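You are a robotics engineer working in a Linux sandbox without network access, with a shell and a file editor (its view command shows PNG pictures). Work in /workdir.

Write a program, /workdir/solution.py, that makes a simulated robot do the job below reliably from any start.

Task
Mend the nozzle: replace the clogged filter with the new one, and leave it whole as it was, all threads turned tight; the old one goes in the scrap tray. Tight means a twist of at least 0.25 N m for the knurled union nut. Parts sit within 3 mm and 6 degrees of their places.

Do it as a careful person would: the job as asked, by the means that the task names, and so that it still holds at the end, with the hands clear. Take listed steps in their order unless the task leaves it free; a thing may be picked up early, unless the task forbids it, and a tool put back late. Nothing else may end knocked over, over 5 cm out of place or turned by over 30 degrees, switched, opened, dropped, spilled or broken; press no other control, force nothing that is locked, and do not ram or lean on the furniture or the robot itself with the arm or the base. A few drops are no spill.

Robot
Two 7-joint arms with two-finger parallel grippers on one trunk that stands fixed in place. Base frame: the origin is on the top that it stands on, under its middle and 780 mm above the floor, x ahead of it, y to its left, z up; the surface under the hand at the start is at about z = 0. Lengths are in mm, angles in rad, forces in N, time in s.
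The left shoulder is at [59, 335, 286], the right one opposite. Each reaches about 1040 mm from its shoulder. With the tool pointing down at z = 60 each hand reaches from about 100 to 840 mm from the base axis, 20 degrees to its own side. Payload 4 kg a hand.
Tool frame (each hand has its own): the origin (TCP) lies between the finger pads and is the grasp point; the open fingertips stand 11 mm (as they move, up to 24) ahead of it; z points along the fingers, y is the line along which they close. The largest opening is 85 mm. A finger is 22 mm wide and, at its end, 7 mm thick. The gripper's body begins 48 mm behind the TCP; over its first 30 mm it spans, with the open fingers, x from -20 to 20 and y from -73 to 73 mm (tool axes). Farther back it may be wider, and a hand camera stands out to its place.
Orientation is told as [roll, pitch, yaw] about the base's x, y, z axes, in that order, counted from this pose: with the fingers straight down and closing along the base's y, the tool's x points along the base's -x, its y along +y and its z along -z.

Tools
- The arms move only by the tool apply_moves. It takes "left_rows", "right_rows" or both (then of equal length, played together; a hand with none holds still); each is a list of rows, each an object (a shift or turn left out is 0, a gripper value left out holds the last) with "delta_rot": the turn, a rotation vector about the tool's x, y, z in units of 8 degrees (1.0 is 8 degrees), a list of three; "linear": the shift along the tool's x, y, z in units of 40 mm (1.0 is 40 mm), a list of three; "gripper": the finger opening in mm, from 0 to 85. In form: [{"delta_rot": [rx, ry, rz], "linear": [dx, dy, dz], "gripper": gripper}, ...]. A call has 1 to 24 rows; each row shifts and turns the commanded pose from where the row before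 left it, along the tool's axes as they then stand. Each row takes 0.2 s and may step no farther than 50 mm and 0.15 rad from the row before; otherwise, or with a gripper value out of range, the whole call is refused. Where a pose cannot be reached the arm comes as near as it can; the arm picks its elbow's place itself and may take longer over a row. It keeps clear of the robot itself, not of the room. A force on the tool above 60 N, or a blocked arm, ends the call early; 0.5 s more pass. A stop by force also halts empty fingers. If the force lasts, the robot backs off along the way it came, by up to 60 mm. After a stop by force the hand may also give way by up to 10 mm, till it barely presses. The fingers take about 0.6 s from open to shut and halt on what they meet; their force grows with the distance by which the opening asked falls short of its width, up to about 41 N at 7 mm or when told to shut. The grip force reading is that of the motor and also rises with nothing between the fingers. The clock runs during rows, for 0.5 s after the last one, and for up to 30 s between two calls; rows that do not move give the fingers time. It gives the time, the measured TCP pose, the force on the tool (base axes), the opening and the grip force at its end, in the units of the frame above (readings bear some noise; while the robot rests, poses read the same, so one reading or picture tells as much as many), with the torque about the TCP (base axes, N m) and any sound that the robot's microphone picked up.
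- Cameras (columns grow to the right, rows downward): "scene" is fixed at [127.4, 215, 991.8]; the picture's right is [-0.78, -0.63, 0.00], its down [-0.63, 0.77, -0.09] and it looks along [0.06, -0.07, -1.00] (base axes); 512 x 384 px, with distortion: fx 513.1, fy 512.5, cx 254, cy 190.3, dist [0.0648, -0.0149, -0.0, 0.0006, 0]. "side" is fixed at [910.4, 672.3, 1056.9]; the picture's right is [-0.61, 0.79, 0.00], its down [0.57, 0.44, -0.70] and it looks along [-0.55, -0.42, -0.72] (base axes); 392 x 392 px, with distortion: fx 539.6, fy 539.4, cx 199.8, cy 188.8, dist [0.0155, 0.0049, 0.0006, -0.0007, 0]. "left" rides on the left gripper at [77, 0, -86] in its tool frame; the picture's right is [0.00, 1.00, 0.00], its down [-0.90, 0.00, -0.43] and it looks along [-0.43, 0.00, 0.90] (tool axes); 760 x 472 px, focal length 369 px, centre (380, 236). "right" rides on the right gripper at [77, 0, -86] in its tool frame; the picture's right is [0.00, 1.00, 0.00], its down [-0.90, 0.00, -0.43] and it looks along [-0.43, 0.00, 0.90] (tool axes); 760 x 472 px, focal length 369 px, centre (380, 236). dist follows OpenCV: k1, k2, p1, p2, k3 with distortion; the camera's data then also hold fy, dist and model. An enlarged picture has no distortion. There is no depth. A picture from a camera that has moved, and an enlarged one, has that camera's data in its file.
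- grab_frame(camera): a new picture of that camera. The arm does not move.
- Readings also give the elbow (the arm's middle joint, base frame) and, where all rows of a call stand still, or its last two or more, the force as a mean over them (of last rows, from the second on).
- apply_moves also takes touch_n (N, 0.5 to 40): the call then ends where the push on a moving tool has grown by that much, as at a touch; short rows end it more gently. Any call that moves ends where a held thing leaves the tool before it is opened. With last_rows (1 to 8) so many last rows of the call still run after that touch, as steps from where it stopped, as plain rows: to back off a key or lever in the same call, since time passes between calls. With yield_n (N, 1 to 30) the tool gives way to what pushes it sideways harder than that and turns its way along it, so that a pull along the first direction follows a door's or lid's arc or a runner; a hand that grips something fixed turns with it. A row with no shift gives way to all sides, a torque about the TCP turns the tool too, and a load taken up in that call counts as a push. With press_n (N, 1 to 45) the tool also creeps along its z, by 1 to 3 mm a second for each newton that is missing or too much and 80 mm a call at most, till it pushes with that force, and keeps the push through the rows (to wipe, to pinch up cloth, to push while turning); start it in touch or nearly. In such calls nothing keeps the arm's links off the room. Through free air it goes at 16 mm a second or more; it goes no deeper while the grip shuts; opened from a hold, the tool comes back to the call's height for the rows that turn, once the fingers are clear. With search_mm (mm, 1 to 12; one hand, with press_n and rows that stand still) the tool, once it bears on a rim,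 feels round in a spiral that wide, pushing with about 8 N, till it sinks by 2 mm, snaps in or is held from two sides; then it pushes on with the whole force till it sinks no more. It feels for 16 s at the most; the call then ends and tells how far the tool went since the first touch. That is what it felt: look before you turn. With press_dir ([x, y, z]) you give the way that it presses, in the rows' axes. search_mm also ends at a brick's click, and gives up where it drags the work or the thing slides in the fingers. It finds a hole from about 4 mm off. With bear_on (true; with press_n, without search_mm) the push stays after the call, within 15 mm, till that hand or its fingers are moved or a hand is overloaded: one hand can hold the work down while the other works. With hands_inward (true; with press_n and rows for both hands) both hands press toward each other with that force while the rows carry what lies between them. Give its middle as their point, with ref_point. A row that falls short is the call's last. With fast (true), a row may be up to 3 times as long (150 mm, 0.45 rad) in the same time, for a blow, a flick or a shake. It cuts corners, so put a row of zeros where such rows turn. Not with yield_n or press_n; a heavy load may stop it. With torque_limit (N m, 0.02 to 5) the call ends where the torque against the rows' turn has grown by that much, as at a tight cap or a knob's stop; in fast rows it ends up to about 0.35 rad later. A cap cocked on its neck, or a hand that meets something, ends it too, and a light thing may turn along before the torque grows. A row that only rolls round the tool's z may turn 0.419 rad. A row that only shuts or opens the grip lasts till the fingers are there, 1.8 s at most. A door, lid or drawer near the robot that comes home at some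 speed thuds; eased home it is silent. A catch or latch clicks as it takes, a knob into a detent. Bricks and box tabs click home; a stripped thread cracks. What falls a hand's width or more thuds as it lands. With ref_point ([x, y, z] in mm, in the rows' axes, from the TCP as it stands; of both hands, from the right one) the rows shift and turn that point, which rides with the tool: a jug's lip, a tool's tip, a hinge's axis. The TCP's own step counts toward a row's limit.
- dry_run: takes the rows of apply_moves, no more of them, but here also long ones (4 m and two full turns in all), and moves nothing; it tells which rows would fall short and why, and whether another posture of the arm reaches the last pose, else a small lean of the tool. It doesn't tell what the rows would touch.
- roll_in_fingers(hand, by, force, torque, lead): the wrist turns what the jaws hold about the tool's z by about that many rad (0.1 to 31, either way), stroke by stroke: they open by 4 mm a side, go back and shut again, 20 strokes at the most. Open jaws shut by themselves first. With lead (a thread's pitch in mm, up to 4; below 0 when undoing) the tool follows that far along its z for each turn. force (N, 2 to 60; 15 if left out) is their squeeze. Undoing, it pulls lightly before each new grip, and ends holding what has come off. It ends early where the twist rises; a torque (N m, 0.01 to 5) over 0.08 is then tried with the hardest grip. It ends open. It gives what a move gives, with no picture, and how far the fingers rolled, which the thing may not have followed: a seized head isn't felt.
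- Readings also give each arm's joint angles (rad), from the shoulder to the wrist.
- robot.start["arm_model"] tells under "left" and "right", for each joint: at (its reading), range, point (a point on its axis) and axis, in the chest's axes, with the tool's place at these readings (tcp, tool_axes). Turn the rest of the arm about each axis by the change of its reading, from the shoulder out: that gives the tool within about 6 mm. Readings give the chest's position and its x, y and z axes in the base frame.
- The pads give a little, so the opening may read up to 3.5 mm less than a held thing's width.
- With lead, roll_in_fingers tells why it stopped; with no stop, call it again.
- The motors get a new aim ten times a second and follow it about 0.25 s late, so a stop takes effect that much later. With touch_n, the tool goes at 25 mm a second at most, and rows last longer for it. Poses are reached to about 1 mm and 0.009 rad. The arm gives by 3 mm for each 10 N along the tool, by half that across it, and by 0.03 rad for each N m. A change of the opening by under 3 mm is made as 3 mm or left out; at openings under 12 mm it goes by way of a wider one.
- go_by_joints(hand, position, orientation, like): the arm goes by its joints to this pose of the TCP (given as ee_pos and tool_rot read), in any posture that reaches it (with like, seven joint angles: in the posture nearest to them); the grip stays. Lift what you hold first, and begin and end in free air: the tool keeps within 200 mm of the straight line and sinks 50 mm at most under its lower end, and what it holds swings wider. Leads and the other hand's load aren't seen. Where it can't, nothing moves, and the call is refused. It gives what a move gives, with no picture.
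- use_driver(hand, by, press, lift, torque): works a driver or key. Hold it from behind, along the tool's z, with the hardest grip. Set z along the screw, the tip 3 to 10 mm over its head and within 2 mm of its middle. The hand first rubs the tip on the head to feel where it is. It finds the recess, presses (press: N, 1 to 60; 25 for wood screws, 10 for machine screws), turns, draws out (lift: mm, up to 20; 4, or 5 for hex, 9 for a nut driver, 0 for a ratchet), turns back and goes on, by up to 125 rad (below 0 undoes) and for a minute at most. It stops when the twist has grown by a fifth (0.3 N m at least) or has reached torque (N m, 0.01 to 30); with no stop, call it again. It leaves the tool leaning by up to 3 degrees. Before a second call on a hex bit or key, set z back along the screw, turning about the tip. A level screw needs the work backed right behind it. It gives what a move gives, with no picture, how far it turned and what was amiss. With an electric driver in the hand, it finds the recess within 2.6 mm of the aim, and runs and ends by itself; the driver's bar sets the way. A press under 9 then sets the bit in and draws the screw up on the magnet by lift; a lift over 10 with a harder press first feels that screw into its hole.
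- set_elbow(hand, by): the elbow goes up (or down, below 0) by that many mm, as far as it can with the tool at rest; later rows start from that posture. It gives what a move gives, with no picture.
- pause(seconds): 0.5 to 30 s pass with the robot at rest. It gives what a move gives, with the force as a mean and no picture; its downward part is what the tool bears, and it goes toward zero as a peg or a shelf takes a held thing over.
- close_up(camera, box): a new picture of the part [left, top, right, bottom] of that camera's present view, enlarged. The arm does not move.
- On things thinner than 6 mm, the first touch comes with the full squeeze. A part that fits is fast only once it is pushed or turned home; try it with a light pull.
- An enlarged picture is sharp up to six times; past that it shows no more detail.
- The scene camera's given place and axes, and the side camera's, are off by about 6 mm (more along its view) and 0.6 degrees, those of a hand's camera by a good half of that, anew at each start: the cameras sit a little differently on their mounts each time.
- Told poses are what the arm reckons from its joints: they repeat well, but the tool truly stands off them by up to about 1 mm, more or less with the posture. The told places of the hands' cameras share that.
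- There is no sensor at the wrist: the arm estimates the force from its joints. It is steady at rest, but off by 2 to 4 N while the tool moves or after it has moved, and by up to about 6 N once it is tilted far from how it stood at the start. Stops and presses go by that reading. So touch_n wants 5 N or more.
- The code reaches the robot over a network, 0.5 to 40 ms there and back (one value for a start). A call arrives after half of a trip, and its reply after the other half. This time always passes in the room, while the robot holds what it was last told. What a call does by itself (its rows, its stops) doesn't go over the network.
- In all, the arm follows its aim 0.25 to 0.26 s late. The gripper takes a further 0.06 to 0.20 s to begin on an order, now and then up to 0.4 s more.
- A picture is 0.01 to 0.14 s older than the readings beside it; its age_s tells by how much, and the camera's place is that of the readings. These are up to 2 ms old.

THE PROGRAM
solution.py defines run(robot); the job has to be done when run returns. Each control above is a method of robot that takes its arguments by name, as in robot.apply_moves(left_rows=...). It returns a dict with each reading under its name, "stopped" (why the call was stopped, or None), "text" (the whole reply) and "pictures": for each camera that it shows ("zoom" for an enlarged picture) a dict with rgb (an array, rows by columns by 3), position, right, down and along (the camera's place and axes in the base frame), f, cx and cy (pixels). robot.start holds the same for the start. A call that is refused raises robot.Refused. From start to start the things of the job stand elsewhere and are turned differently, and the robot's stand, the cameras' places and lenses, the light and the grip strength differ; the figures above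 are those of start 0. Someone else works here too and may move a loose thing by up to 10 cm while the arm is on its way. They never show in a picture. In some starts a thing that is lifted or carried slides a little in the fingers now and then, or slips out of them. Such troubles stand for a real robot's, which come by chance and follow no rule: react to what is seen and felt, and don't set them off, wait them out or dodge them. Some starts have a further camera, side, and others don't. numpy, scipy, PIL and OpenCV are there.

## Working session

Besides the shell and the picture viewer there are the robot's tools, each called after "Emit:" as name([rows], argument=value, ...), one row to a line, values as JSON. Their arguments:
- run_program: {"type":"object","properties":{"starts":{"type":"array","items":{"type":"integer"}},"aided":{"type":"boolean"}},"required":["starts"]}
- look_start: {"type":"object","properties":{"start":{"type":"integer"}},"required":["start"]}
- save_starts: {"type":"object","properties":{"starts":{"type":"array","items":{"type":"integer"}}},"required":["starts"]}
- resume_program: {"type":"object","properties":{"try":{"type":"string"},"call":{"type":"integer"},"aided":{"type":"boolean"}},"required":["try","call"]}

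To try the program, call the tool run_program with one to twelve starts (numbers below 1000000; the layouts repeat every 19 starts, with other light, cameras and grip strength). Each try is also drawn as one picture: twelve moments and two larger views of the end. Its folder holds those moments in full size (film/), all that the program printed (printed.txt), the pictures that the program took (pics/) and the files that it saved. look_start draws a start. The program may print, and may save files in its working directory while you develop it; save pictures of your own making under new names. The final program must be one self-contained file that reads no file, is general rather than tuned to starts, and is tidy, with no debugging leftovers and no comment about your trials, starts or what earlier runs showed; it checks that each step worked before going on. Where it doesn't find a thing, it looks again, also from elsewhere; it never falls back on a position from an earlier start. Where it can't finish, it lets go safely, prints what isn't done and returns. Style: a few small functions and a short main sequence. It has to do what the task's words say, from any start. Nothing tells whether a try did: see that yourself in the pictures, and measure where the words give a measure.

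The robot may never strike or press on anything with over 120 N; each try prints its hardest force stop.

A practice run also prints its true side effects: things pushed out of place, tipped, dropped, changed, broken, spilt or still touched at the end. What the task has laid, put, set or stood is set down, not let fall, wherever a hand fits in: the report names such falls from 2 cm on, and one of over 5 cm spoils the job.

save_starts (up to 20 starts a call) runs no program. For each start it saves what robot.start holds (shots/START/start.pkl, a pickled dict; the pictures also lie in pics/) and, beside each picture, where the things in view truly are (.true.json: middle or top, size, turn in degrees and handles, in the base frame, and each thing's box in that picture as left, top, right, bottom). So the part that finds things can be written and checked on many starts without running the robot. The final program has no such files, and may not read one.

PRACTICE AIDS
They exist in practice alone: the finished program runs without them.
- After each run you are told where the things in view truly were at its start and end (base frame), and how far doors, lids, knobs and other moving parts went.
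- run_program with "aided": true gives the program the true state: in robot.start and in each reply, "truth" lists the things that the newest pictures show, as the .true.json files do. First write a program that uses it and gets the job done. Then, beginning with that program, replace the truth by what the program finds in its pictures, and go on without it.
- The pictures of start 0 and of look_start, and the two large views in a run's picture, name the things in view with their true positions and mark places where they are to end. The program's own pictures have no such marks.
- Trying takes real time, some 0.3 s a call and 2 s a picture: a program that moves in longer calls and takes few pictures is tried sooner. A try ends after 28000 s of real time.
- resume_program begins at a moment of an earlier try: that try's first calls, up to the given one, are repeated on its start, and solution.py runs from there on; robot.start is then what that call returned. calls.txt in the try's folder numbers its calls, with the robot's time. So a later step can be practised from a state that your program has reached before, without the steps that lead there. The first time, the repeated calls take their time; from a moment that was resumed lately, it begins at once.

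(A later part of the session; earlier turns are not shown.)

View /tmp/a.png

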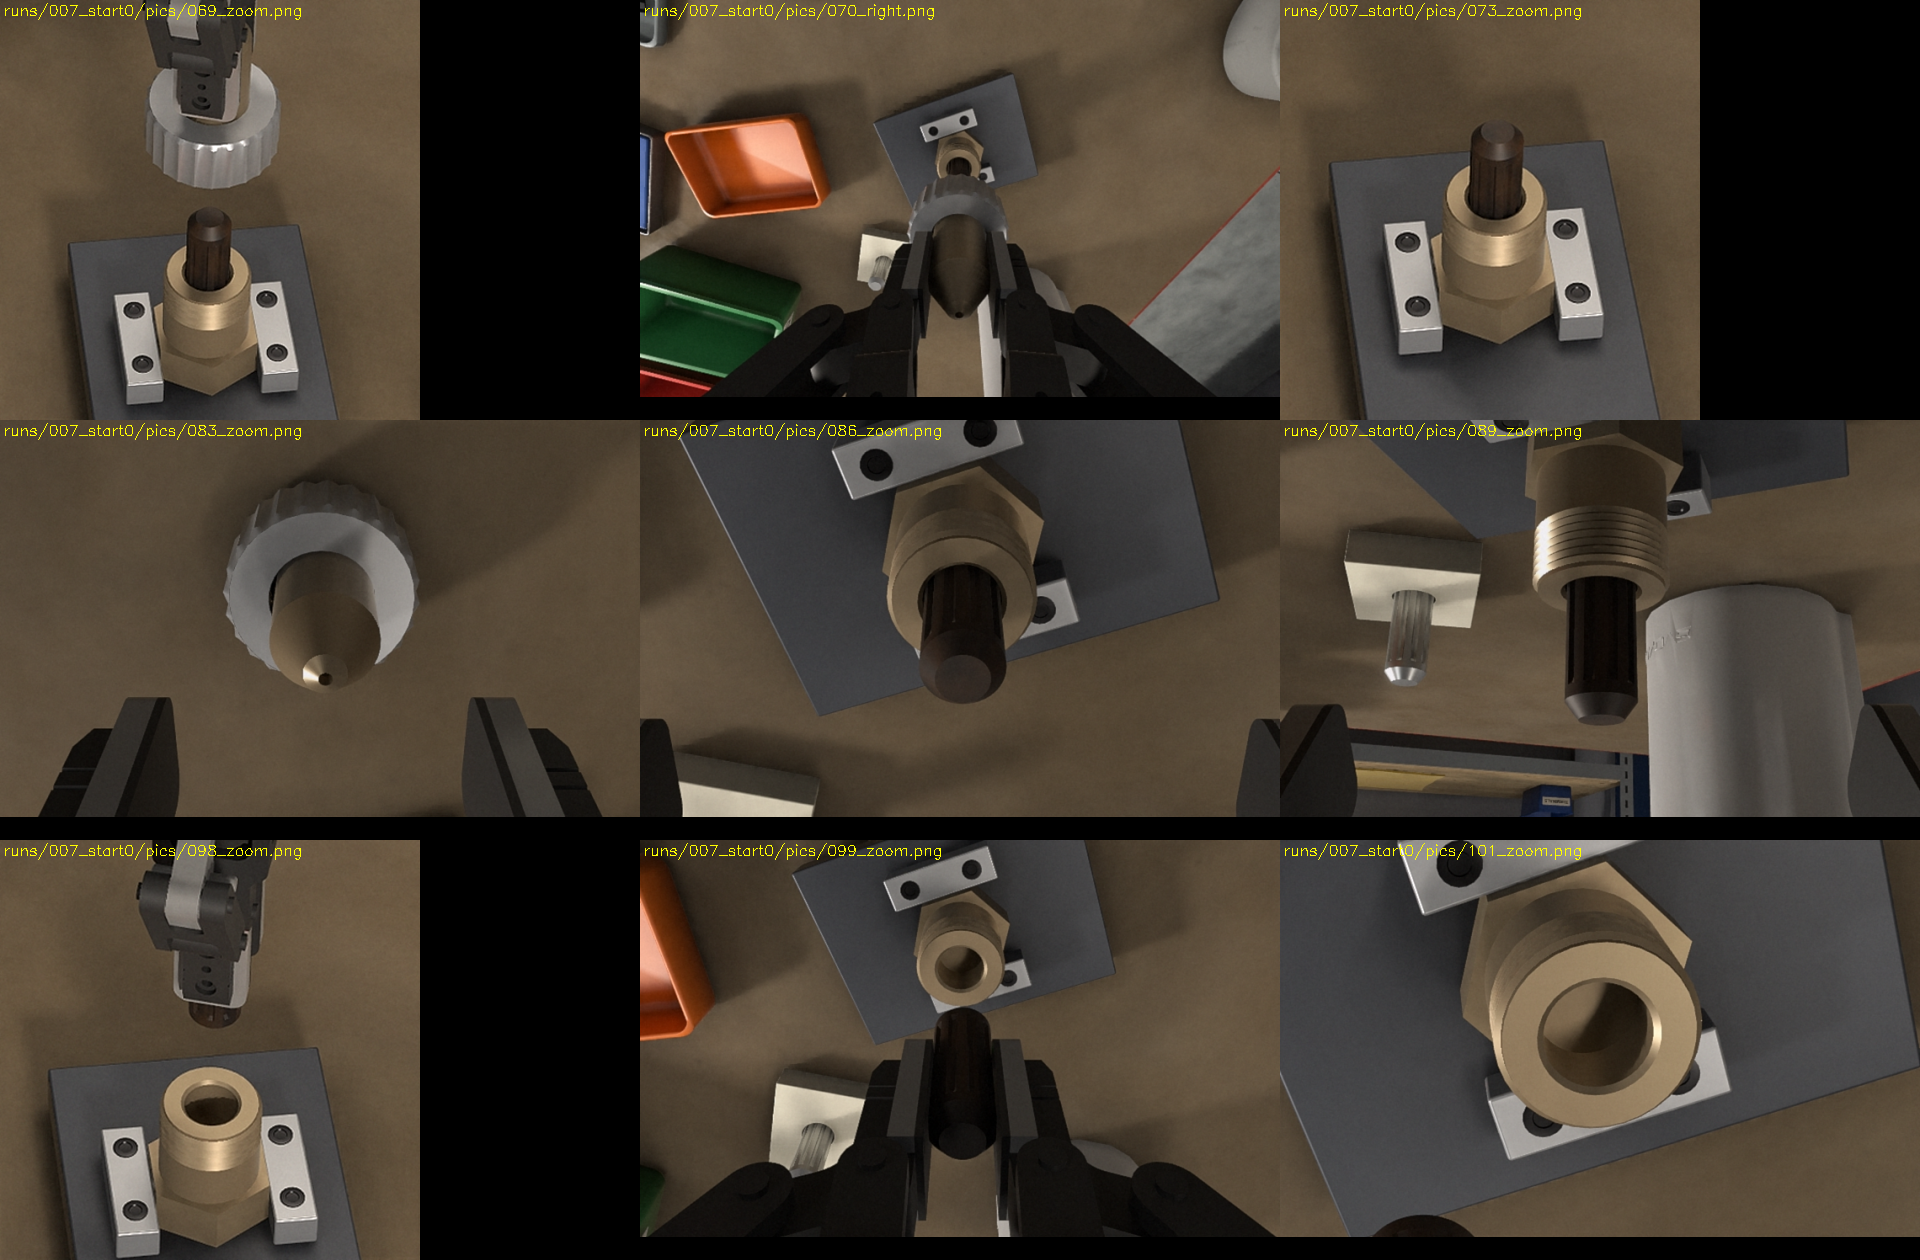

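```bash
cd /workdir; cat > dev/motion.py <<'E'
import re

import cv2
import numpy as np
from scipy import ndimage
from scipy.spatial.transform import Rotation

UP = np.array([0.0, 0.0, 1.0])
WRIST = 310.0               # from the TCP back to the wrist's centre
REACH = (258.0, 722.0)      # usable distances from shoulder to wrist
HAND_BALLS = (((77, 0, -90), 26), ((55, 25, -165), 35), ((55, -25, -165), 35),
              ((0, 45, -60), 26), ((0, -45, -60), 26), ((0, 0, -230), 48))


class Failed(Exception):
    """A step that could not be done."""


def wrap(angle):
    return (angle + np.pi) % (2 * np.pi) - np.pi


def along(bearing):
    return np.array([np.cos(bearing), np.sin(bearing), 0.0])


def turned(vector):
    return Rotation.from_rotvec(vector).as_matrix()


def at_height(point, z):
    return np.array([point[0], point[1], z], float)


def tool_axes(heading, lean):
    """Tool axes with the camera towards `heading` and the wrist leaning by the level vector `lean`."""
    return turned(np.cross(UP, lean)) @ turned(heading * UP) @ np.diag([1.0, -1.0, -1.0])


def tilted(heading, tilt):
    """Tool axes whose closing line stays level, so that the pads fit an upright part."""
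    return tool_axes(heading, tilt * along(heading))


def heading_and_lean(axes):
    back = -axes[:, 2]
    lean = np.arccos(np.clip(back[2], -1, 1)) * along(np.arctan2(back[1], back[0]))
    side = turned(-np.cross(UP, lean)) @ axes[:, 0]
    return np.arctan2(side[1], side[0]), lean


def fingertip(opening):
    """How far the fingertips stand ahead of the TCP."""
    return np.interp(opening, [0, 16, 24, 46, 60, 85], [24, 23.6, 23.2, 20.7, 18, 11])


class Hand:
    """One arm: its readings, its reach and its moves in the base frame."""

    def __init__(self, robot, side):
        self.robot, self.side = robot, side
        models, chest = robot.start['arm_model'], np.array(robot.start['chest position'])
        self.shoulder = at_height(chest + models[side]['point'][0], chest[2])
        self.posts = np.array([chest] + [chest + m['point'][0] for m in models.values()])[:, :2]
        self.roll_sign = -np.sign(np.dot(models[side]['axis'][6], np.array(models[side]['tool_axes'])[2]))
        self.read(robot.start)
        self.aim = self.pos, self.axes

    def read(self, reply):
        def value(name):
            return np.array(reply[f'{self.side}_{name}'], float)
        self.reply = reply
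        self.pos, self.force, self.torque = value('ee_pos'), value('contact_force'), value('wrist_torque')
        self.axes = Rotation.from_euler('xyz', value('tool_rot')).as_matrix() @ np.diag([-1.0, 1.0, -1.0])
        self.opening, self.joints = float(value('opening')), value('joint angles')

    def bearing(self, pos, axes):
        out = pos - WRIST * axes[:, 2] - self.shoulder
        return np.arctan2(out[1], out[0])

    def roll(self, pos, axes):
        """How far the last joint stands from its middle in this pose."""
        return wrap(heading_and_lean(axes)[0] - self.bearing(pos, axes))

    def margin(self, pos, axes):
        """The room, in mm, that a pose leaves to the arm's limits and to the robot's own posts."""
        stretch = np.linalg.norm(pos - WRIST * axes[:, 2] - self.shoulder)
        room = [stretch - REACH[0], REACH[1] - stretch, 100 * (2.6 - abs(self.roll(pos, axes)))]
        for centre, radius in HAND_BALLS:
            ball = pos + axes @ centre
            post = np.interp(ball[2], [150, 220], [52, 66])
            room.append(np.linalg.norm(self.posts - ball[:2], axis=1).min() - radius - post)
        return min(room)

    def line(self, start, end, step=45.0, turn=0.14):
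        """Poses along a straight way; the hand rolls the way round that its last joint allows."""
        (h0, lean0), (_, lean1) = heading_and_lean(start[1]), heading_and_lean(end[1])
        near = self.bearing(*start) + (self.roll_sign * self.joints[6] if start is self.aim else 0)
        h0, h1 = near + wrap(h0 - near), self.bearing(*end) + self.roll(*end)
        if np.allclose(start[1], end[1], atol=0.05):
            h1 = h0 + wrap(h1 - h0)
        swing = abs(h1 - h0) + np.linalg.norm(lean1 - lean0)
        count = int(max(np.linalg.norm(end[0] - start[0]) / step, swing / turn)) + 1
        return [(start[0] + s * (end[0] - start[0]), tool_axes(h0 + s * (h1 - h0), lean0 + s * (lean1 - lean0)))
                for s in np.arange(1, count + 1) / count]

    def rows(self, poses):
        return [{'linear': (a0.T @ (p1 - p0) / 40).tolist(),
                 'delta_rot': (Rotation.from_matrix(a0.T @ a1).as_rotvec(degrees=True) / 8).round(6).tolist()}
                for (p0, a0), (p1, a1) in zip([self.aim] + poses, poses)]

    def follow(self, poses, opening=None, **options):
        """Go through the poses; returns why the move was stopped, or None."""
        for first in range(0, len(poses), 24):
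            part = poses[first:first + 24]
            rows = self.rows(part)
            if opening is not None:
                rows[0]['gripper'] = float(opening)
            self.read(self.robot.apply_moves(**{f'{self.side}_rows': rows}, **options))
            if self.reply['stopped']:
                self.aim = self.pos, self.axes
                return self.reply['stopped']
            self.aim = part[-1]
        return None

    def move(self, pos, axes=None, step=45.0, **options):
        end = np.array(pos, float), self.aim[1] if axes is None else axes
        return self.follow(self.line(self.aim, end, step), **options)

    def grip(self, opening):
        self.read(self.robot.apply_moves(**{f'{self.side}_rows': [{'gripper': float(opening)}]}))

    def settle(self, pos, axes, within=0.7):
        """In free air, take out what is left between the measured pose and the wanted one."""
        for _ in range(4):
            if np.linalg.norm((pos - self.pos) * [1, 1, 0.6]) < within and np.allclose(axes, self.axes, atol=0.012 * within / 0.7):
                return
            self.aim = self.pos, self.axes
            self.move(pos, axes)
        if np.linalg.norm(pos - self.pos) > 2 + within:
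            raise Failed(f'the {self.side} hand does not reach {np.round(pos)}')

    def way(self, pos, axes, height, step=45.0, turn=0.14):
        """Up to `height`, across, and down to the pose."""
        over = at_height(self.aim[0], max(height, self.aim[0][2])), self.aim[1]
        there = at_height(pos, max(height, pos[2])), axes
        poses, start = [], self.aim
        for end in (over, there, (pos, axes)):
            if np.linalg.norm(end[0] - start[0]) > 0.1 or not np.allclose(end[1], start[1]):
                poses += self.line(start, end, step, turn)
                start = end
        return poses

    def travel(self, pos, axes, height=175.0, opening=None, within=3.0, step=45.0):
        self.follow(self.way(pos, axes, height, step), opening)
        self.settle(pos, axes, within)

    def reachable(self, poses, height=175.0):
        """Ask the robot which of these poses it would reach, one after the other."""
        lead = self.way(*poses[0], height, step=400, turn=1.5)[:-1]
        text = self.robot.dry_run(**{f'{self.side}_rows': self.rows(lead + poses)})['text']
        print('   DRY', self.side, len(lead), len(poses), text)  #DEV
        short = re.search(r'fall short: row ([\d, ]+)', text)
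        rows = {int(n) for n in re.findall(r'\d+', short.group(1))} if short else set()
        return np.array([len(lead) + 1 + k not in rows for k in range(len(poses))])

    def stand_aside(self):
        bearing = 0.9 if self.side == 'left' else -0.15
        pos = at_height(self.shoulder + 340 * along(bearing), 300)
        if np.linalg.norm(self.pos - pos) > 30:
            roll = np.clip(self.roll_sign * self.joints[6], -1.6, 1.6)
            self.travel(pos, tilted(bearing + roll, 0), height=260, within=20)
E
cat > dev/aided.py <<'E'

import pickle, time
_log=open('log.txt','w')
def print(*a): _log.write(' '.join(map(str,a))+'\n'); _log.flush()
def truth(r): return {t['name']:t for t in r.get('truth',[]) if 'bristle' not in t['name']}
SHORT={'knurled union nut':'nut','nozzle tip':'tip','clogged filter':'old','new filter':'new','nozzle holder':'holder','filter stand':'stand','orange tray':'tray'}
LAST={}
def tr(r):
    out=[]
    for k,t in truth(r).items():
        if k in SHORT:
            s=f"{SHORT[k]} {[int(v) for v in t['centre']]} y{t['yaw']:.0f} t{t['tilt']}"
            if LAST.get(k)!=s: out.append(s)
            LAST[k]=s
    return '; '.join(out)
_read=Hand.read
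def read(s,r):
    _read(s,r)
    ex=[l for l in r['text'].split('\n') if not l.startswith(('left','right','chest','time_s'))]
    h,l=heading_and_lean(s.axes)
    print(f"  t{r['time_s']} {s.side[0]} p{s.pos} h{h:.2f} l{np.linalg.norm(l):.3f} o{s.opening} F{s.force} Tz{s.torque[2]} q3 {s.joints[2]} q7 {s.joints[6]}",ex or '',tr(r))
Hand.read=read
NPIC=[0]
def snap(hand,P,half,tag):
    if half is None: r=hand.robot.grab_frame(camera=hand.side)
    else:
        d=hand.axes.T@(P-hand.pos)-[77,0,-86]; z=d@[-.43,0,.903]
        u=np.array([380+369*d[1]/z,236+369*(d@[-.903,0,-.43])/z]); h=half*369/z
        r=hand.robot.close_up(camera=hand.side,box=[int(max(0,u[0]-h)),int(max(0,u[1]-h)),int(min(760,u[0]+h)),int(min(472,u[1]+h))])
    pic=list(r['pictures'].values())[0]
    pickle.dump(dict(pic=pic,pos=hand.pos,axes=hand.axes,opening=hand.opening,side=hand.side,truth=truth(r),tag=tag),open(f'v{NPIC[0]:02d}_{tag}.pkl','wb')); NPIC[0]+=1
    print('  PIC',tag,tr(r)); T.update(truth(r))
T={}
def where(k): return np.array(T[k]['centre'] if 'centre' in T[k] else T[k]['top'])*[1,1,0]

HEADINGS = np.radians(np.arange(0, 360, 15))
TILTS = np.radians(sorted(range(-40, 41, 5), key=abs))

def pinch_pose(point, axes, width, floor):
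    """The pads lie on an upright part at `point`, their lowest corner at height `floor`."""
    depth = 10 * -axes[2, 2] + 11 * abs(axes[2, 0])
    return at_height(point, floor + depth) - (fingertip(width) - 10) * axes[:, 2]

def best_heading(hand, point, tilt, width, floor, lift, prefer=None):
    best = (np.inf, None)
    for heading in HEADINGS:
        axes = tilted(heading, tilt)
        pos = pinch_pose(point, axes, width, floor)
        margin = min(hand.margin(pos, axes), hand.margin(pos + lift * UP, axes), (pos + axes @ HAND_BALLS[0][0])[2] - 95)
        if margin > 0:
            cost = 0.1 * max(0, abs(hand.roll(pos, axes)) - 1.5) + 0.004 * max(0, 20 - margin)
            if prefer is not None: cost += 0.02 * abs(hand.roll(pos, axes) - prefer)
            best = min(best, (cost, heading), key=lambda b: b[0])
    return best

def plan(hands, sites, width):
    out = []
    for hand in hands:
        for tilt in TILTS:
            cost, hs, prefer = abs(tilt) + 0.1 * (hand is not ACTIVE[0]), [], hand.roll_sign * hand.joints[6]
            for point, floor, lift in sites:
                c, h = best_heading(hand, point, tilt, width, floor, lift, prefer)
                cost += c; hs.append(h)
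                if h is None: break
                prefer = hand.roll(point, tilted(h, tilt))
            out.append((cost, hand, tilt, hs))
    cost, hand, tilt, hs = min(out, key=lambda o: o[0])
    print('PLAN', cost, hand.side, np.degrees(tilt), hs)
    return hand, [tilted(h, tilt) for h in hs]

def longest_run(ok):
    labels, count = ndimage.label(ok)
    return np.flatnonzero(labels == np.bincount(labels)[1:].argmax() + 1) if count else np.array([], int)

def nut_pose(n, heading, tilt, rise):
    axes = tilted(heading, tilt)
    return at_height(n, 67.5 + rise) - 10.5 * axes[:, 2], axes

ACTIVE=[None]
def use(hands, hand):
    for other in hands:
        if other is not hand: other.stand_aside()
    ACTIVE[0]=hand

def plan_strokes(hands, n):
    out = []
    for hand in hands:
        hs = hand.bearing(n, tilted(0, 0)) + np.linspace(-2, 2, 17)
        for tilt in TILTS:
            run = longest_run([hand.margin(*nut_pose(n, h, tilt, 4)) > 0 for h in hs])
            out.append((len(run) * (0.5 - 0.5 * abs(tilt) if tilt else 1) + (hand is ACTIVE[0]), hand, tilt, hs[run]))
    for score, hand, tilt, hs in sorted(out, key=lambda o: -o[0])[:6]:
        use(hands, hand)
        run = longest_run(hand.reachable([nut_pose(n, h, tilt, 4) for h in hs]))
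        print('STROKES', hand.side, np.degrees(tilt), len(hs), len(run))
        if len(run) >= 5: return hand, tilt, hs[run[0]], hs[run[-1]]
    raise Failed('no stroke')

def view_pose(hand, point, roll, dist):
    out = along(hand.bearing(point, tilted(0, 0)))
    best = []
    for lean in TILTS:
        axes = tool_axes(hand.bearing(point, tilted(0, 0)) + roll, lean * out)
        pos = point - dist * axes[:, 2]
        best.append((min(hand.margin(pos, axes), 5) - 5 * abs(lean), pos, axes))
    return max(best, key=lambda b: b[0])[1:]

CAL=set()
def calibrate(hand, n, top):
    if hand.side in CAL: return
    CAL.add(hand.side)
    s = np.sign(hand.roll_sign * hand.joints[6]) or 1
    for roll, d in ((1.6 * s, 45), (0, 90), (-1.6 * s, 45)):
        hand.travel(*view_pose(hand, at_height(n, top), roll, d), height=top + 35, opening=85)
        snap(hand, at_height(n, 60), 70, 'cal')

def hover(hand, point, axes, width, floor, lift, name, tag, half=40):
    pos = pinch_pose(point, axes, width, floor)
    for _ in range(3):
        hand.travel(pos + lift * UP, axes, opening=70)
        snap(hand, at_height(point, floor), half, tag)
        new = where(name); moved = np.linalg.norm(new - point); point = new
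        pos = pinch_pose(point, axes, width, floor)
        if moved < 10: break
    return pos

def carry(hands, name, width, floor, lift, dest, floor2, lift2, tag, height):
    for attempt in range(3):
        point = where(name)
        d = where(dest) if isinstance(dest, str) else dest
        hand, (a0, a1) = plan(hands, [(point, floor, lift), (d, floor2, lift2)], width)
        use(hands, hand); calibrate(hand, where('nozzle holder'), 121 if tag=='tipoff' else 100)
        pos = hover(hand, point, a0, width, floor, 45, name, tag + '_pre')
        hand.move(pos + 35 * UP, opening=width + 22); hand.settle(pos + 35 * UP, a0)
        hand.move(pos, touch_n=8); hand.grip(0)
        hand.move(pos + 14 * UP, touch_n=12)
        stop = hand.move(pos + lift * UP, step=15)
        snap(hand, hand.pos + 25 * hand.axes[:, 2], 50, tag + '_held')
        goal = pinch_pose(d, a1, width, floor2)
        if hand.opening > width - 5:
            stop = hand.follow(hand.way(goal + lift2 * UP, a1, height, step=30))
            snap(hand, hand.pos + 35 * hand.axes[:, 2], 55, tag + '_over')
        if hand.opening < width - 5:
            print('LOST', T[name]); hand.move(hand.pos + 60 * UP, opening=85); snap(hand, None, None, tag + '_lost')
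            print('LOST', T[name])
            if T[name]['tilt'] > 10 or np.linalg.norm(where(name) - point) > 5: raise Failed('lost')
            continue
        d = where(dest) if isinstance(dest, str) else dest
        goal = at_height(hand.pos + d - where(name), goal[2])
        hand.move(goal + lift2 * UP); hand.settle(goal + lift2 * UP, a1)
        hand.move(goal - 4 * UP, touch_n=7)
        hand.grip(width + 18); hand.move(goal + 45 * UP); hand.grip(70)
        snap(hand, at_height(d, floor2), 40 if dest is not 'orange tray' else 70, tag + '_post')
        return
    raise Failed('lost')

def screw(hands, sign):
    n = where('nozzle holder')
    hand, tilt, lo, hi = plan_strokes(hands, n)
    calibrate(hand, n, 121)
    a, b = (lo, hi) if sign > 0 else (hi, lo)
    rise = 0 if sign > 0 else 8
    pos, axes = nut_pose(n, a, tilt, rise)
    hand.travel(at_height(pos, 150), axes, opening=66); snap(hand, at_height(n, 80), 50, 'nut_pre')
    n = where('nozzle holder'); pos, axes = nut_pose(n, a, tilt, rise)
    hand.move(at_height(pos, 150)); hand.move(pos + 25 * UP); hand.move(pos, touch_n=8); hand.settle(pos, axes)
    total = 0
    while total < (27.5 if sign > 0 else 36):
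        hand.grip(0)
        span = min(hi - lo, 27.6 - total) if sign > 0 else hi - lo
        step = 0.14 if tilt else 0.24
        if sign < 0 and total + span > 20: step = 0.1
        k = int(span / step) + 1
        poses = [nut_pose(n, a + sign * s, tilt, np.clip(rise + sign * s / np.pi, 0, 8)) for s in np.arange(1, k + 1) / k * span]
        stop = hand.follow(poses, torque_limit=2.0 if sign > 0 else 0.5)
        total += span; rise = np.clip(rise + sign * span / np.pi, 0, 8)
        print('STROKE', total, stop)
        hand.grip(58)
        if stop or (sign > 0 and total > 27.5): break
        k = int(span / (0.14 if tilt else 0.4)) + 1
        hand.follow([nut_pose(n, a + sign * s, tilt, rise) for s in np.arange(k)[::-1] / k * span])
        hand.settle(*nut_pose(n, a, tilt, rise), within=1.0)
    hand.move(at_height(hand.aim[0], 150), opening=70); snap(hand, at_height(n, 80), 50, 'nut_post')

def run(robot):
    T.update(truth(robot.start))
    hands = [Hand(robot, 'left'), Hand(robot, 'right')]
    left = hands[0]
    try:
        use(hands, left)
        left.travel(np.array([330., 250, 380]), tilted(np.pi * 0.6, 0), height=300); snap(left, None, None, 'over')
        left.travel(np.array([240., 250, 380]), tilted(0, -0.1), height=300); snap(left, None, None, 'over')
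        screw(hands, 1)
        n = where('nozzle holder')
        spots = [n + 125 * along(b) for b in np.radians(range(0, 360, 15))]
        spots = [s for s in spots if 150 < s[0] < 345 and min(np.linalg.norm(s - where(k)) for k in ('new filter', 'scrap tray')) > 120 and np.linalg.norm(s[:2] - [60, 330]) > 170]
        spot = min(spots, key=lambda s: s[1])
        print('SPOT', spot)
        carry(hands, 'nozzle tip', 24, 86.5, 50, spot, 22.5, 25, 'tipoff', 160)
        carry(hands, 'clogged filter', 16, 69, 30, 'orange tray', 25, 35, 'old', 130)
        carry(hands, 'new filter', 16, 25, 30, 'nozzle holder', 69, 45, 'new', 130)
        carry(hands, 'nozzle tip', 24, 24, 30, 'nozzle holder', 88, 50, 'tipon', 160)
        screw(hands, -1)
    except Failed as e:
        print('FAILED', e)
E
sed -i "s/dest is not 'orange tray'/tag != 'old'/" dev/aided.py; cat dev/motion.py dev/aided.py > solution.py; python3 -c "import ast;ast.parse(open('solution.py').read())"
```

```text
(no output)
```

Emit:
run_program(starts=[14,17], aided=true)

```text
start 14: the program ran to its end; ended at 22 s after 14 calls; force stops 0; side effects: none; picture: runs/008_start14/film.png
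truly, at the start (base frame, mm): nozzle holder middle [188.0, 295.0, 32.0], turned -114.0 degrees; new filter middle [229.0, 422.0, 27.0], turned -86.0 degrees; nozzle tip middle [188.0, 295.0, 93.0], turned -114.0 degrees; knurled union nut middle [188.0, 295.0, 65.0], turned -114.0 degrees; scrap tray top [334.0, 368.0, 4.0], turned 76.0 degrees; second near bristle tips middle [464.0, 12.0, 147.0], slid to -0.0 (shut 0.0, open 28.0); near nipper jaw middle [507.0, 18.0, 171.0], turned to 7.0 degrees (shut 0.0, open 7.0); first near bristle tips middle [464.0, 44.0, 147.0], slid to -0.0 (shut 0.0, open 28.0); far nipper jaw middle [517.0, 18.0, 171.0], turned to 7.0 degrees (shut 0.0, open 7.0); first left bristle tips middle [483.0, 69.0, 148.0], slid to -0.0 (shut 0.0, open 28.0); second near bristle tuft middle [464.0, 12.0, 115.0], turned to -0.0 degrees (shut 0.0, open 50.0); second left bristle tips middle [517.0, 65.0, 148.0], slid to -0.0 (shut 0.0, open 28.0); first near bristle tuft middle [464.0, 44.0, 115.0], turned to 0.0 degrees (shut 0.0, open 50.0); first left bristle tuft middle [483.0, 69.0, 116.0], turned to 0.0 degrees (shut 0.0, open 50.0); first far bristle tips middle [546.0, 50.0, 148.0], slid to -0.0 (shut 0.0, open 28.0); second far bristle tips middle [552.0, 19.0, 148.0], slid to -0.0 (shut 0.0, open 28.0)
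truly, at the end (base frame, mm): nozzle holder middle [188.0, 295.0, 32.0], turned -114.0 degrees; new filter middle [229.0, 422.0, 27.0], turned -86.0 degrees; nozzle tip middle [188.0, 295.0, 93.0], turned -114.0 degrees; knurled union nut middle [188.0, 295.0, 65.0], turned -114.0 degrees; scrap tray top [334.0, 368.0, 4.0], turned 76.0 degrees; filter stand middle [229.0, 422.0, 7.0], turned -86.0 degrees; orange tray middle [334.0, 368.0, 14.0], turned 76.0 degrees; good bin middle [360.0, 560.0, 30.0], turned -88.0 degrees; reject bin middle [360.0, 690.0, 30.0], turned -90.0 degrees; batch card middle [235.0, 15.0, 0.0], turned -87.0 degrees; raw component middle [468.0, 287.0, 7.0], turned -83.0 degrees; raw component middle [468.0, 235.0, 7.0], turned -89.0 degrees; raw component middle [468.0, 183.0, 7.0], turned -83.0 degrees; parts tray middle [500.0, 235.0, 6.0], turned -90.0 degrees; first near bristle tips middle [464.0, 44.0, 147.0], slid to -0.0 (shut 0.0, open 28.0); first left bristle tips middle [483.0, 69.0, 148.0], slid to -0.0 (shut 0.0, open 28.0)
truly, parts that move: second near bristle tips slides from 0 (shut) to 28 (open) mm: -0 at the start, -0 to -0 on the way, -0 at the end; near nipper jaw turns from 0 (shut) to 7 (open) degrees: 7 at the start, 7 to 7 on the way, 7 at the end; first near bristle tips slides from 0 (shut) to 28 (open) mm: -0 at the start, -0 to -0 on the way, -0 at the end; far nipper jaw turns from 0 (shut) to 7 (open) degrees: 7 at the start, 7 to 7 on the way, 7 at the end; first left bristle tips slides from 0 (shut) to 28 (open) mm: -0 at the start, -0 to -0 on the way, -0 at the end; second near bristle tuft turns from 0 (shut) to 50 (open) degrees: -0 at the start, -0 to -0 on the way, -0 at the end; second left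 bristle tips slides from 0 (shut) to 28 (open) mm: -0 at the start, -0 to -0 on the way, -0 at the end; first near bristle tuft turns from 0 (shut) to 50 (open) degrees: 0 at the start, 0 to 0 on the way, 0 at the end

start 17: the program ran to its end; ended at 374 s after 200 calls; force stops 0; side effects: none; picture: runs/008_start17/film.png
truly, at the start (base frame, mm): nozzle holder middle [240.0, 375.0, 32.0], turned -58.0 degrees; new filter middle [213.0, 514.0, 27.0], turned -119.0 degrees; nozzle tip middle [240.0, 375.0, 93.0], turned -58.0 degrees; knurled union nut middle [240.0, 375.0, 65.0], turned -58.0 degrees; scrap tray top [331.0, 530.0, 4.0], turned 104.0 degrees; second near bristle tips middle [464.0, 112.0, 147.0], slid to -0.0 (shut 0.0, open 28.0); near nipper jaw middle [507.0, 118.0, 171.0], turned to 7.0 degrees (shut 0.0, open 7.0); first near bristle tips middle [464.0, 144.0, 147.0], slid to -0.0 (shut 0.0, open 28.0); far nipper jaw middle [517.0, 118.0, 171.0], turned to 7.0 degrees (shut 0.0, open 7.0); second near bristle tuft middle [464.0, 112.0, 115.0], turned to -0.0 degrees (shut 0.0, open 50.0); first near bristle tuft middle [464.0, 144.0, 115.0], turned to 0.0 degrees (shut 0.0, open 50.0); first left bristle tips middle [483.0, 169.0, 148.0], slid to -0.0 (shut 0.0, open 28.0); second far bristle tips middle [552.0, 119.0, 148.0], slid to -0.0 (shut 0.0, open 28.0); second left bristle tips middle [517.0, 165.0, 148.0], slid to -0.0 (shut 0.0, open 28.0); first left bristle tuft middle [483.0, 169.0, 116.0], turned to 0.0 degrees (shut 0.0, open 50.0); finished component middle [358.0, -25.0, 27.0], turned -89.0 degrees
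truly, at the end (base frame, mm): nozzle holder middle [240.0, 374.0, 32.0], turned -59.0 degrees; new filter middle [240.0, 374.0, 71.0], turned 151.0 degrees; nozzle tip middle [240.0, 374.0, 93.0], turned -74.0 degrees; knurled union nut middle [240.0, 374.0, 65.0], turned 34.0 degrees; clogged filter middle [330.0, 530.0, 27.0], turned -28.0 degrees; scrap tray top [331.0, 530.0, 4.0], turned 104.0 degrees; filter stand middle [213.0, 514.0, 7.0], turned -119.0 degrees; pressure knob middle [350.0, -480.0, 112.0], turned to 200.0 degrees (shut 0.0, open 280.0); orange tray middle [331.0, 530.0, 14.0], turned 104.0 degrees; raw component middle [468.0, 387.0, 7.0], turned -83.0 degrees; raw component middle [468.0, 335.0, 7.0], turned -89.0 degrees; raw component middle [468.0, 283.0, 7.0], turned -83.0 degrees; air hose middle [439.0, -183.0, 82.0]; parts tray middle [500.0, 335.0, 6.0], turned -90.0 degrees; batch card middle [235.0, 115.0, 0.0], turned -87.0 degrees; air valve middle [350.0, -602.0, 100.0], turned to 90.0 degrees (shut 0.0, open 90.0)
truly, parts that move: second near bristle tips slides from 0 (shut) to 28 (open) mm: -0 at the start, -0 to -0 on the way, -0 at the end; near nipper jaw turns from 0 (shut) to 7 (open) degrees: 7 at the start, 7 to 7 on the way, 7 at the end; first near bristle tips slides from 0 (shut) to 28 (open) mm: -0 at the start, -0 to -0 on the way, -0 at the end; far nipper jaw turns from 0 (shut) to 7 (open) degrees: 7 at the start, 7 to 7 on the way, 7 at the end; second near bristle tuft turns from 0 (shut) to 50 (open) degrees: -0 at the start, -0 to -0 on the way, -0 at the end; first near bristle tuft turns from 0 (shut) to 50 (open) degrees: 0 at the start, 0 to 0 on the way, 0 at the end; first left bristle tips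 slides from 0 (shut) to 28 (open) mm: -0 at the start, -0 to -0 on the way, -0 at the end; second far bristle tips slides from 0 (shut) to 28 (open) mm: -0 at the start, -0 to -0 on the way, -0 at the end
```

```bash
cd /workdir; ls runs; for d in $(ls -d runs/* | tail -2); do echo $d; grep -v "^  t" $d/log.txt | cut -c1-250; done
```

```text
002_start0
003_start0
004_start0
005_start0
006_start0
007_start0
008_start14
008_start17
runs/008_start14
  PIC over 
  PIC over 
   DRY right 2 10 every row is in reach
STROKES right 0.0 10 10
  PIC cal 
FAILED the right hand does not reach [183. 272. 208.]
runs/008_start17
  PIC over 
  PIC over 
   DRY left 1 11 every row is in reach
STROKES left 20.0 11 11
  PIC cal 
  PIC cal 
  PIC cal 
  PIC nut_pre 
STROKE 2.5 None
STROKE 5.0 None
STROKE 7.5 None
STROKE 10.0 None
STROKE 12.5 None
STROKE 15.0 None
STROKE 17.5 None
STROKE 20.0 None
STROKE 22.5 None
STROKE 25.0 None
STROKE 27.5 None
  PIC nut_post 
SPOT [240. 249.   0.]
PLAN 0.2570453526512087 left 10.0 [np.float64(0.2617993877991494), np.float64(5.759586531581287)]
  PIC tipoff_pre 
  PIC tipoff_held nut [240, 375, 115] y65 t0; old [240, 374, 71] y-58 t0
  PIC tipoff_over 
  PIC tipoff_post 
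PLAN 0.23380113575138023 left 10.0 [np.float64(0.2617993877991494), np.float64(0.7853981633974483)]
  PIC old_pre 
  PIC old_held 
  PIC old_over 
  PIC old_post 
PLAN 0.23679856872620947 left 10.0 [np.float64(1.8325957145940461), np.float64(0.2617993877991494)]
  PIC new_pre 
  PIC new_held 
  PIC new_over 
  PIC new_post 
PLAN 0.25956284970729077 left 10.0 [np.float64(6.021385919380437), np.float64(0.2617993877991494)]
  PIC tipon_pre 
  PIC tipon_held tip [239, 250, 59] y-104 t0; nut [240, 250, 31] y20 t0
  PIC tipon_over 
  PIC tipon_post 
   DRY left 3 11 every row is in reach
STROKES left 20.0 11 11
  PIC nut_pre 
STROKE 2.5 None
STROKE 5.0 None
STROKE 7.5 None
STROKE 10.0 None
STROKE 12.5 None
STROKE 15.0 None
STROKE 17.5 None
STROKE 20.0 None
STROKE 22.5 None
STROKE 25.0 None
STROKE 27.5 stopped in row 8 (left hand): the torque grew by the amount asked; the commanded pose is now the measured one
  PIC nut_post 
```

```bash
cd /workdir; tail -8 runs/008_start14/log.txt | cut -c1-330; echo; f=runs/008_start17/log.txt; grep -n -A7 -m1 "PIC nut_pre" $f | cut -c1-200;  sed -n '/PIC new_pre/,/PIC new_post/p' $f | cut -c1-220; sed -n '/PIC tipon_over/,/PIC tipon_post/p' $f | cut -c1-220; tac $f | sed '/PIC nut_pre/q' | tac | grep -B1 "^STROKE " | grep "^  t" | cut -c1-260; tail -3 $f
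```

```text
  t17.0 r p[182.8 269.9 157.6] h2.97 l0.611 o85.1 F[-0.1 -0.6 -2. ] Tz0.01 q3 0.023 q7 1.698  stand [229, 422, 7] y-86 t0; tray [334, 368, 14] y76 t0
  PIC cal 
  t19.3 r p[182.6 270.7 171.3] h2.54 l0.518 o85.1 F[-0.9  0.1 -1.3] Tz-0.1 q3 0.152 q7 1.391  
  t20.0 r p[182.3 270.7 172.2] h2.51 l0.510 o85.1 F[ 0.5  0.3 -0.9] Tz0.06 q3 0.162 q7 1.367  
  t20.7 r p[182.5 270.6 172.2] h2.51 l0.510 o85.1 F[ 0.5  0.2 -0.9] Tz0.06 q3 0.162 q7 1.367  
  t21.4 r p[182.5 270.6 172.2] h2.51 l0.510 o85.1 F[ 0.5  0.2 -0.9] Tz0.05 q3 0.162 q7 1.367  
  t22.2 r p[182.5 270.6 172.2] h2.51 l0.510 o85.1 F[ 0.5  0.3 -0.9] Tz0.06 q3 0.162 q7 1.367  
FAILED the right hand does not reach [183. 272. 208.]

17:  PIC nut_pre 
18-  t21.8 l p[241.5 371.4 149.5] h-1.01 l0.348 o66.3 F[-0.3  1.1  1.2] Tz0.3 q3 1.946 q7 0.195  
19-  t22.8 l p[240.8 371.8 101.5] h-1.01 l0.349 o66.3 F[-1.4  0.5  2. ] Tz0.16 q3 2.149 q7 -0.061  
20-  t24.3 l p[241.1 371.7  76.8] h-1.01 l0.347 o66.3 F[-1.5  0.4  2.8] Tz0.28 q3 2.236 q7 -0.199  
21-  t25.0 l p[242.6 372.1  77.5] h-1.01 l0.347 o66.3 F[-0.7  0.2  2. ] Tz-0.01 q3 2.232 q7 -0.192  
22-  t26.6 l p[242.1 371.3  77.7] h-1.00 l0.351 o46.0 F[-1.7 -2.   4.4] Tz0.11 q3 2.231 q7 -0.195  holder [240, 374, 32] y-59 t0; tip [240, 374, 93] y-59 t0; nut [240, 374, 65] y-58 t0
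23-  t30.8 l p[240.3 377.9  78.5] h1.50 l0.351 o46.0 F[ 0.1 -3.6  2.1] Tz0.14 q3 2.539 q7 -0.84  holder [240, 375, 32] y-59 t0; tip [240, 375, 93] y-59 t0; nut [240, 375, 66] y84 t0
24-STROKE 2.5 None
  PIC new_pre 
  t199.9 l p[212.6 516.2  85. ] h1.83 l0.178 o37.6 F[ 0.1 -1.8 -1.8] Tz0.44 q3 2.48 q7 -1.051  
  t201.9 l p[212.2 516.   50.2] h1.83 l0.178 o37.6 F[ 1.  -0.4 -1.2] Tz0.38 q3 2.608 q7 -1.127  
  t203.0 l p[212.2 515.6  50.1] h1.83 l0.176 o16.0 F[ 0.5 -1.1 -1.8] Tz0.22 q3 2.613 q7 -1.134  
  t204.1 l p[211.9 517.   64.3] h1.83 l0.175 o16.0 F[ 1.1 -0.6 -2.3] Tz0.01 q3 2.555 q7 -1.108  new [212, 515, 41] y-118 t0
  t205.0 l p[212.5 516.6  80. ] h1.83 l0.175 o16.0 F[ 0.1 -0.4 -2. ] Tz-0.06 q3 2.494 q7 -1.077  new [213, 515, 57] y-118 t0
  PIC new_held 
  t208.6 l p[241.2 375.2 139.1] h0.26 l0.171 o16.0 F[-0.8 -0.2 -0.4] Tz0.03 q3 1.874 q7 -0.469  new [239, 375, 116] y151 t0
  PIC new_over 
  t209.3 l p[241.7 375.  139.4] h0.26 l0.174 o16.0 F[-0.3 -0.5 -2.2] Tz0.05 q3 1.878 q7 -0.473  new [240, 374, 116] y151 t0
  t210.1 l p[242.4 374.2 138.8] h0.26 l0.175 o16.0 F[-1.3  0.8 -1.3] Tz0.09 q3 1.89 q7 -0.492  
  t212.7 l p[241.9 374.2  93.8] h0.26 l0.175 o16.0 F[-0.4 -0.7  0.9] Tz0.09 q3 2.124 q7 -0.7 ["stopped in row 2 (left hand): the force on the tool changed by as much as was asked; the commanded pose now lies on the row's
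  t213.9 l p[241.9 374.2  93.7] h0.26 l0.175 o33.6 F[-0.5 -0.6 -0.1] Tz0.1 q3 2.124 q7 -0.7  
  t214.8 l p[242.2 373.9 139.2] h0.26 l0.171 o33.6 F[ 1.  -0.6 -0.6] Tz-0.11 q3 1.869 q7 -0.506  
  t215.9 l p[242.1 374.1 139. ] h0.26 l0.173 o70.9 F[ 1.1 -0.3 -0.5] Tz0.0 q3 1.873 q7 -0.506  
  PIC new_post 
  PIC tipon_over 
  t228.4 l p[244.4 374.4 162.7] h0.26 l0.171 o23.9 F[ 0.1  0.6 -3.2] Tz0.07 q3 1.84 q7 -0.279  tip [241, 373, 143] y-74 t0; nut [241, 374, 115] y49 t0
  t231.3 l p[244.3 374.5 112.7] h0.26 l0.173 o23.9 F[ 0.2 -0.1  0.9] Tz0.37 q3 2.087 q7 -0.548 ["stopped in row 2 (left hand): the force on the tool changed by as much as was asked; the commanded pose now lies on the row
  t232.2 l p[244.2 374.5 112.6] h0.27 l0.173 o42.4 F[ 0.1 -1.  -0.5] Tz0.3 q3 2.087 q7 -0.552  
  t233.2 l p[243.9 374.4 157.6] h0.26 l0.169 o42.4 F[ 0.8 -0.8 -1. ] Tz0.01 q3 1.843 q7 -0.337  
  t234.1 l p[243.9 374.4 157.5] h0.27 l0.171 o70.5 F[ 0.8 -0.5 -1.9] Tz0.08 q3 1.845 q7 -0.337  
  PIC tipon_post 
  t247.2 l p[242.  371.   84.2] h-1.01 l0.349 o45.6 F[-0.8  1.4  6.3] Tz0.28 q3 1.998 q7 -0.302  nut [240, 374, 72] y-94 t0
  t259.3 l p[241.6 371.3  83. ] h-1.02 l0.352 o46.0 F[-2.1  0.4  4.1] Tz0.12 q3 1.995 q7 -0.321  nut [240, 374, 71] y123 t0
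  t270.1 l p[242.  371.1  81.8] h-1.02 l0.353 o45.6 F[-2.5  1.1  6.2] Tz0.16 q3 2.0 q7 -0.325  nut [240, 374, 70] y-20 t0
  t281.9 l p[241.7 371.6  81.7] h-1.01 l0.347 o44.5 F[-5.1  0.8  4.4] Tz0.09 q3 1.984 q7 -0.325  nut [240, 374, 70] y-163 t0
  t293.1 l p[241.7 371.6  80.1] h-1.02 l0.349 o45.6 F[-4.5  1.3  3.4] Tz0.16 q3 1.99 q7 -0.335  nut [240, 374, 69] y53 t0
  t305.1 l p[241.7 371.8  80.8] h-1.02 l0.347 o46.0 F[-2.5  2.4  4.9] Tz0.18 q3 1.97 q7 -0.34  nut [240, 374, 68] y-91 t0
  t316.4 l p[242. 371.  79.] h-1.01 l0.349 o46.0 F[-2.5 -1.5  5.9] Tz-0.04 q3 1.977 q7 -0.354  nut [240, 374, 67] y126 t0
  t328.8 l p[242.1 370.9  79.2] h-1.02 l0.356 o44.5 F[-4.7  0.7  3.3] Tz0.17 q3 1.963 q7 -0.363  nut [240, 374, 66] y-14 t0
  t345.3 l p[241.9 371.5  77.9] h-1.01 l0.351 o45.2 F[-5.4 -1.   1. ] Tz-0.01 q3 1.953 q7 -0.377  nut [240, 374, 66] y-159 t0
  t360.7 l p[241.4 371.9  77.9] h-1.01 l0.339 o46.0 F[-0.3 -2.1 -4.8] Tz0.12 q3 1.932 q7 -0.382  nut [240, 374, 65] y58 t0
  t371.9 l p[242.6 377.2  78.3] h0.86 l0.351 o44.5 F[-0.6 -0.7 -0.4] Tz0.1 q3 2.183 q7 -1.018 ['stopped in row 8 (left hand): the torque grew by the amount asked; the commanded pose is now the measured one'] nut [240, 374, 65] y34 t0
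  t372.9 l p[242.6 377.2  78.3] h0.87 l0.351 o58.0 F[-0.4 -1.3 -1.1] Tz0.29 q3 2.183 q7 -1.019  
  t373.8 l p[242.5 377.3 149.6] h0.87 l0.346 o69.9 F[ 0.8 -0.7 -1.3] Tz0.08 q3 1.909 q7 -0.869  
  PIC nut_post 
```

```bash
cd /workdir; tail -8 runs/008_start17/calls.txt; cat > dev/e7.py <<'E'

def run(robot):
    hand=Hand(robot,'left')
    n=np.array([240,374.3,0]); tilt=np.radians(20)
    h=heading_and_lean(hand.axes)[0]
    hand.grip(0)
    for k in range(44):
        h-=0.04
        hand.follow([nut_pose(n,h,tilt,0.3)])
    hand.grip(58)
    hand.grip(0)
    for k in range(14):
        h+=0.03
        hand.follow([nut_pose(n,h,tilt,0.3)])
    hand.grip(58)
E
cat dev/motion.py dev/aided.py dev/e7.py > solution.py; grep -m1 "row's" runs/008_start17/log.txt
```

```text
193 362.8 s apply_moves
194 367.1 s apply_moves
195 367.8 s apply_moves
196 369.4 s apply_moves
197 371.9 s apply_moves
198 372.9 s apply_moves
199 373.8 s apply_moves
200 373.8 s close_up
  t171.9 l p[241.6 248.5  47.5] h-0.52 l0.174 o23.2 F[-0.9 -0.2  1. ] Tz0.3 q3 2.374 q7 -0.815 ["stopped in row 1 (left hand): the force on the tool changed by as much as was asked; the commanded pose now lies on the row's line, as far along as the tool got"] tip [240, 250, 29] y-103 t0; nut [240, 250, 11] y20 t0
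```

Emit:
resume_program(try="runs/008_start17", call=195, aided=true)

```text
start 17: the program ran to its end; ended at 417 s after 62 calls; force stops 0; side effects: none; picture: runs/009_start17/film.png
truly, at the start (base frame, mm): nozzle holder middle [240.0, 375.0, 32.0], turned -58.0 degrees; new filter middle [213.0, 514.0, 27.0], turned -119.0 degrees; nozzle tip middle [240.0, 375.0, 93.0], turned -58.0 degrees; knurled union nut middle [240.0, 375.0, 65.0], turned -58.0 degrees; scrap tray top [331.0, 530.0, 4.0], turned 104.0 degrees; second near bristle tips middle [464.0, 112.0, 147.0], slid to -0.0 (shut 0.0, open 28.0); near nipper jaw middle [507.0, 118.0, 171.0], turned to 7.0 degrees (shut 0.0, open 7.0); first near bristle tips middle [464.0, 144.0, 147.0], slid to -0.0 (shut 0.0, open 28.0); far nipper jaw middle [517.0, 118.0, 171.0], turned to 7.0 degrees (shut 0.0, open 7.0); second near bristle tuft middle [464.0, 112.0, 115.0], turned to -0.0 degrees (shut 0.0, open 50.0); first near bristle tuft middle [464.0, 144.0, 115.0], turned to 0.0 degrees (shut 0.0, open 50.0); first left bristle tips middle [483.0, 169.0, 148.0], slid to -0.0 (shut 0.0, open 28.0); second far bristle tips middle [552.0, 119.0, 148.0], slid to -0.0 (shut 0.0, open 28.0); second left bristle tips middle [517.0, 165.0, 148.0], slid to -0.0 (shut 0.0, open 28.0); first left bristle tuft middle [483.0, 169.0, 116.0], turned to 0.0 degrees (shut 0.0, open 50.0); finished component middle [358.0, -25.0, 27.0], turned -89.0 degrees
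truly, at the end (base frame, mm): nozzle holder middle [240.0, 375.0, 32.0], turned -59.0 degrees; new filter middle [239.0, 374.0, 71.0], turned 151.0 degrees; nozzle tip middle [240.0, 374.0, 93.0], turned -75.0 degrees; knurled union nut middle [240.0, 375.0, 65.0], turned 53.0 degrees; scrap tray top [331.0, 530.0, 4.0], turned 104.0 degrees; filter stand middle [213.0, 514.0, 7.0], turned -119.0 degrees; orange tray middle [331.0, 530.0, 14.0], turned 104.0 degrees; pressure knob middle [350.0, -480.0, 112.0], turned to 200.0 degrees (shut 0.0, open 280.0); raw component middle [468.0, 387.0, 7.0], turned -83.0 degrees; raw component middle [468.0, 335.0, 7.0], turned -89.0 degrees; raw component middle [468.0, 283.0, 7.0], turned -83.0 degrees; parts tray middle [500.0, 335.0, 6.0], turned -90.0 degrees; batch card middle [235.0, 115.0, 0.0], turned -87.0 degrees; raw component middle [520.0, 387.0, 7.0], turned -87.0 degrees; air hose middle [439.0, -183.0, 82.0]; air valve middle [350.0, -602.0, 100.0], turned to 90.0 degrees (shut 0.0, open 90.0)
truly, parts that move: second near bristle tips slides from 0 (shut) to 28 (open) mm: -0 at the start, -0 to -0 on the way, -0 at the end; near nipper jaw turns from 0 (shut) to 7 (open) degrees: 7 at the start, 7 to 7 on the way, 7 at the end; first near bristle tips slides from 0 (shut) to 28 (open) mm: -0 at the start, -0 to -0 on the way, -0 at the end; far nipper jaw turns from 0 (shut) to 7 (open) degrees: 7 at the start, 7 to 7 on the way, 7 at the end; second near bristle tuft turns from 0 (shut) to 50 (open) degrees: -0 at the start, -0 to -0 on the way, -0 at the end; first near bristle tuft turns from 0 (shut) to 50 (open) degrees: 0 at the start, 0 to 0 on the way, 0 at the end; first left bristle tips slides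 from 0 (shut) to 28 (open) mm: -0 at the start, -0 to -0 on the way, -0 at the end; second far bristle tips slides from 0 (shut) to 28 (open) mm: -0 at the start, -0 to -0 on the way, -0 at the end
```

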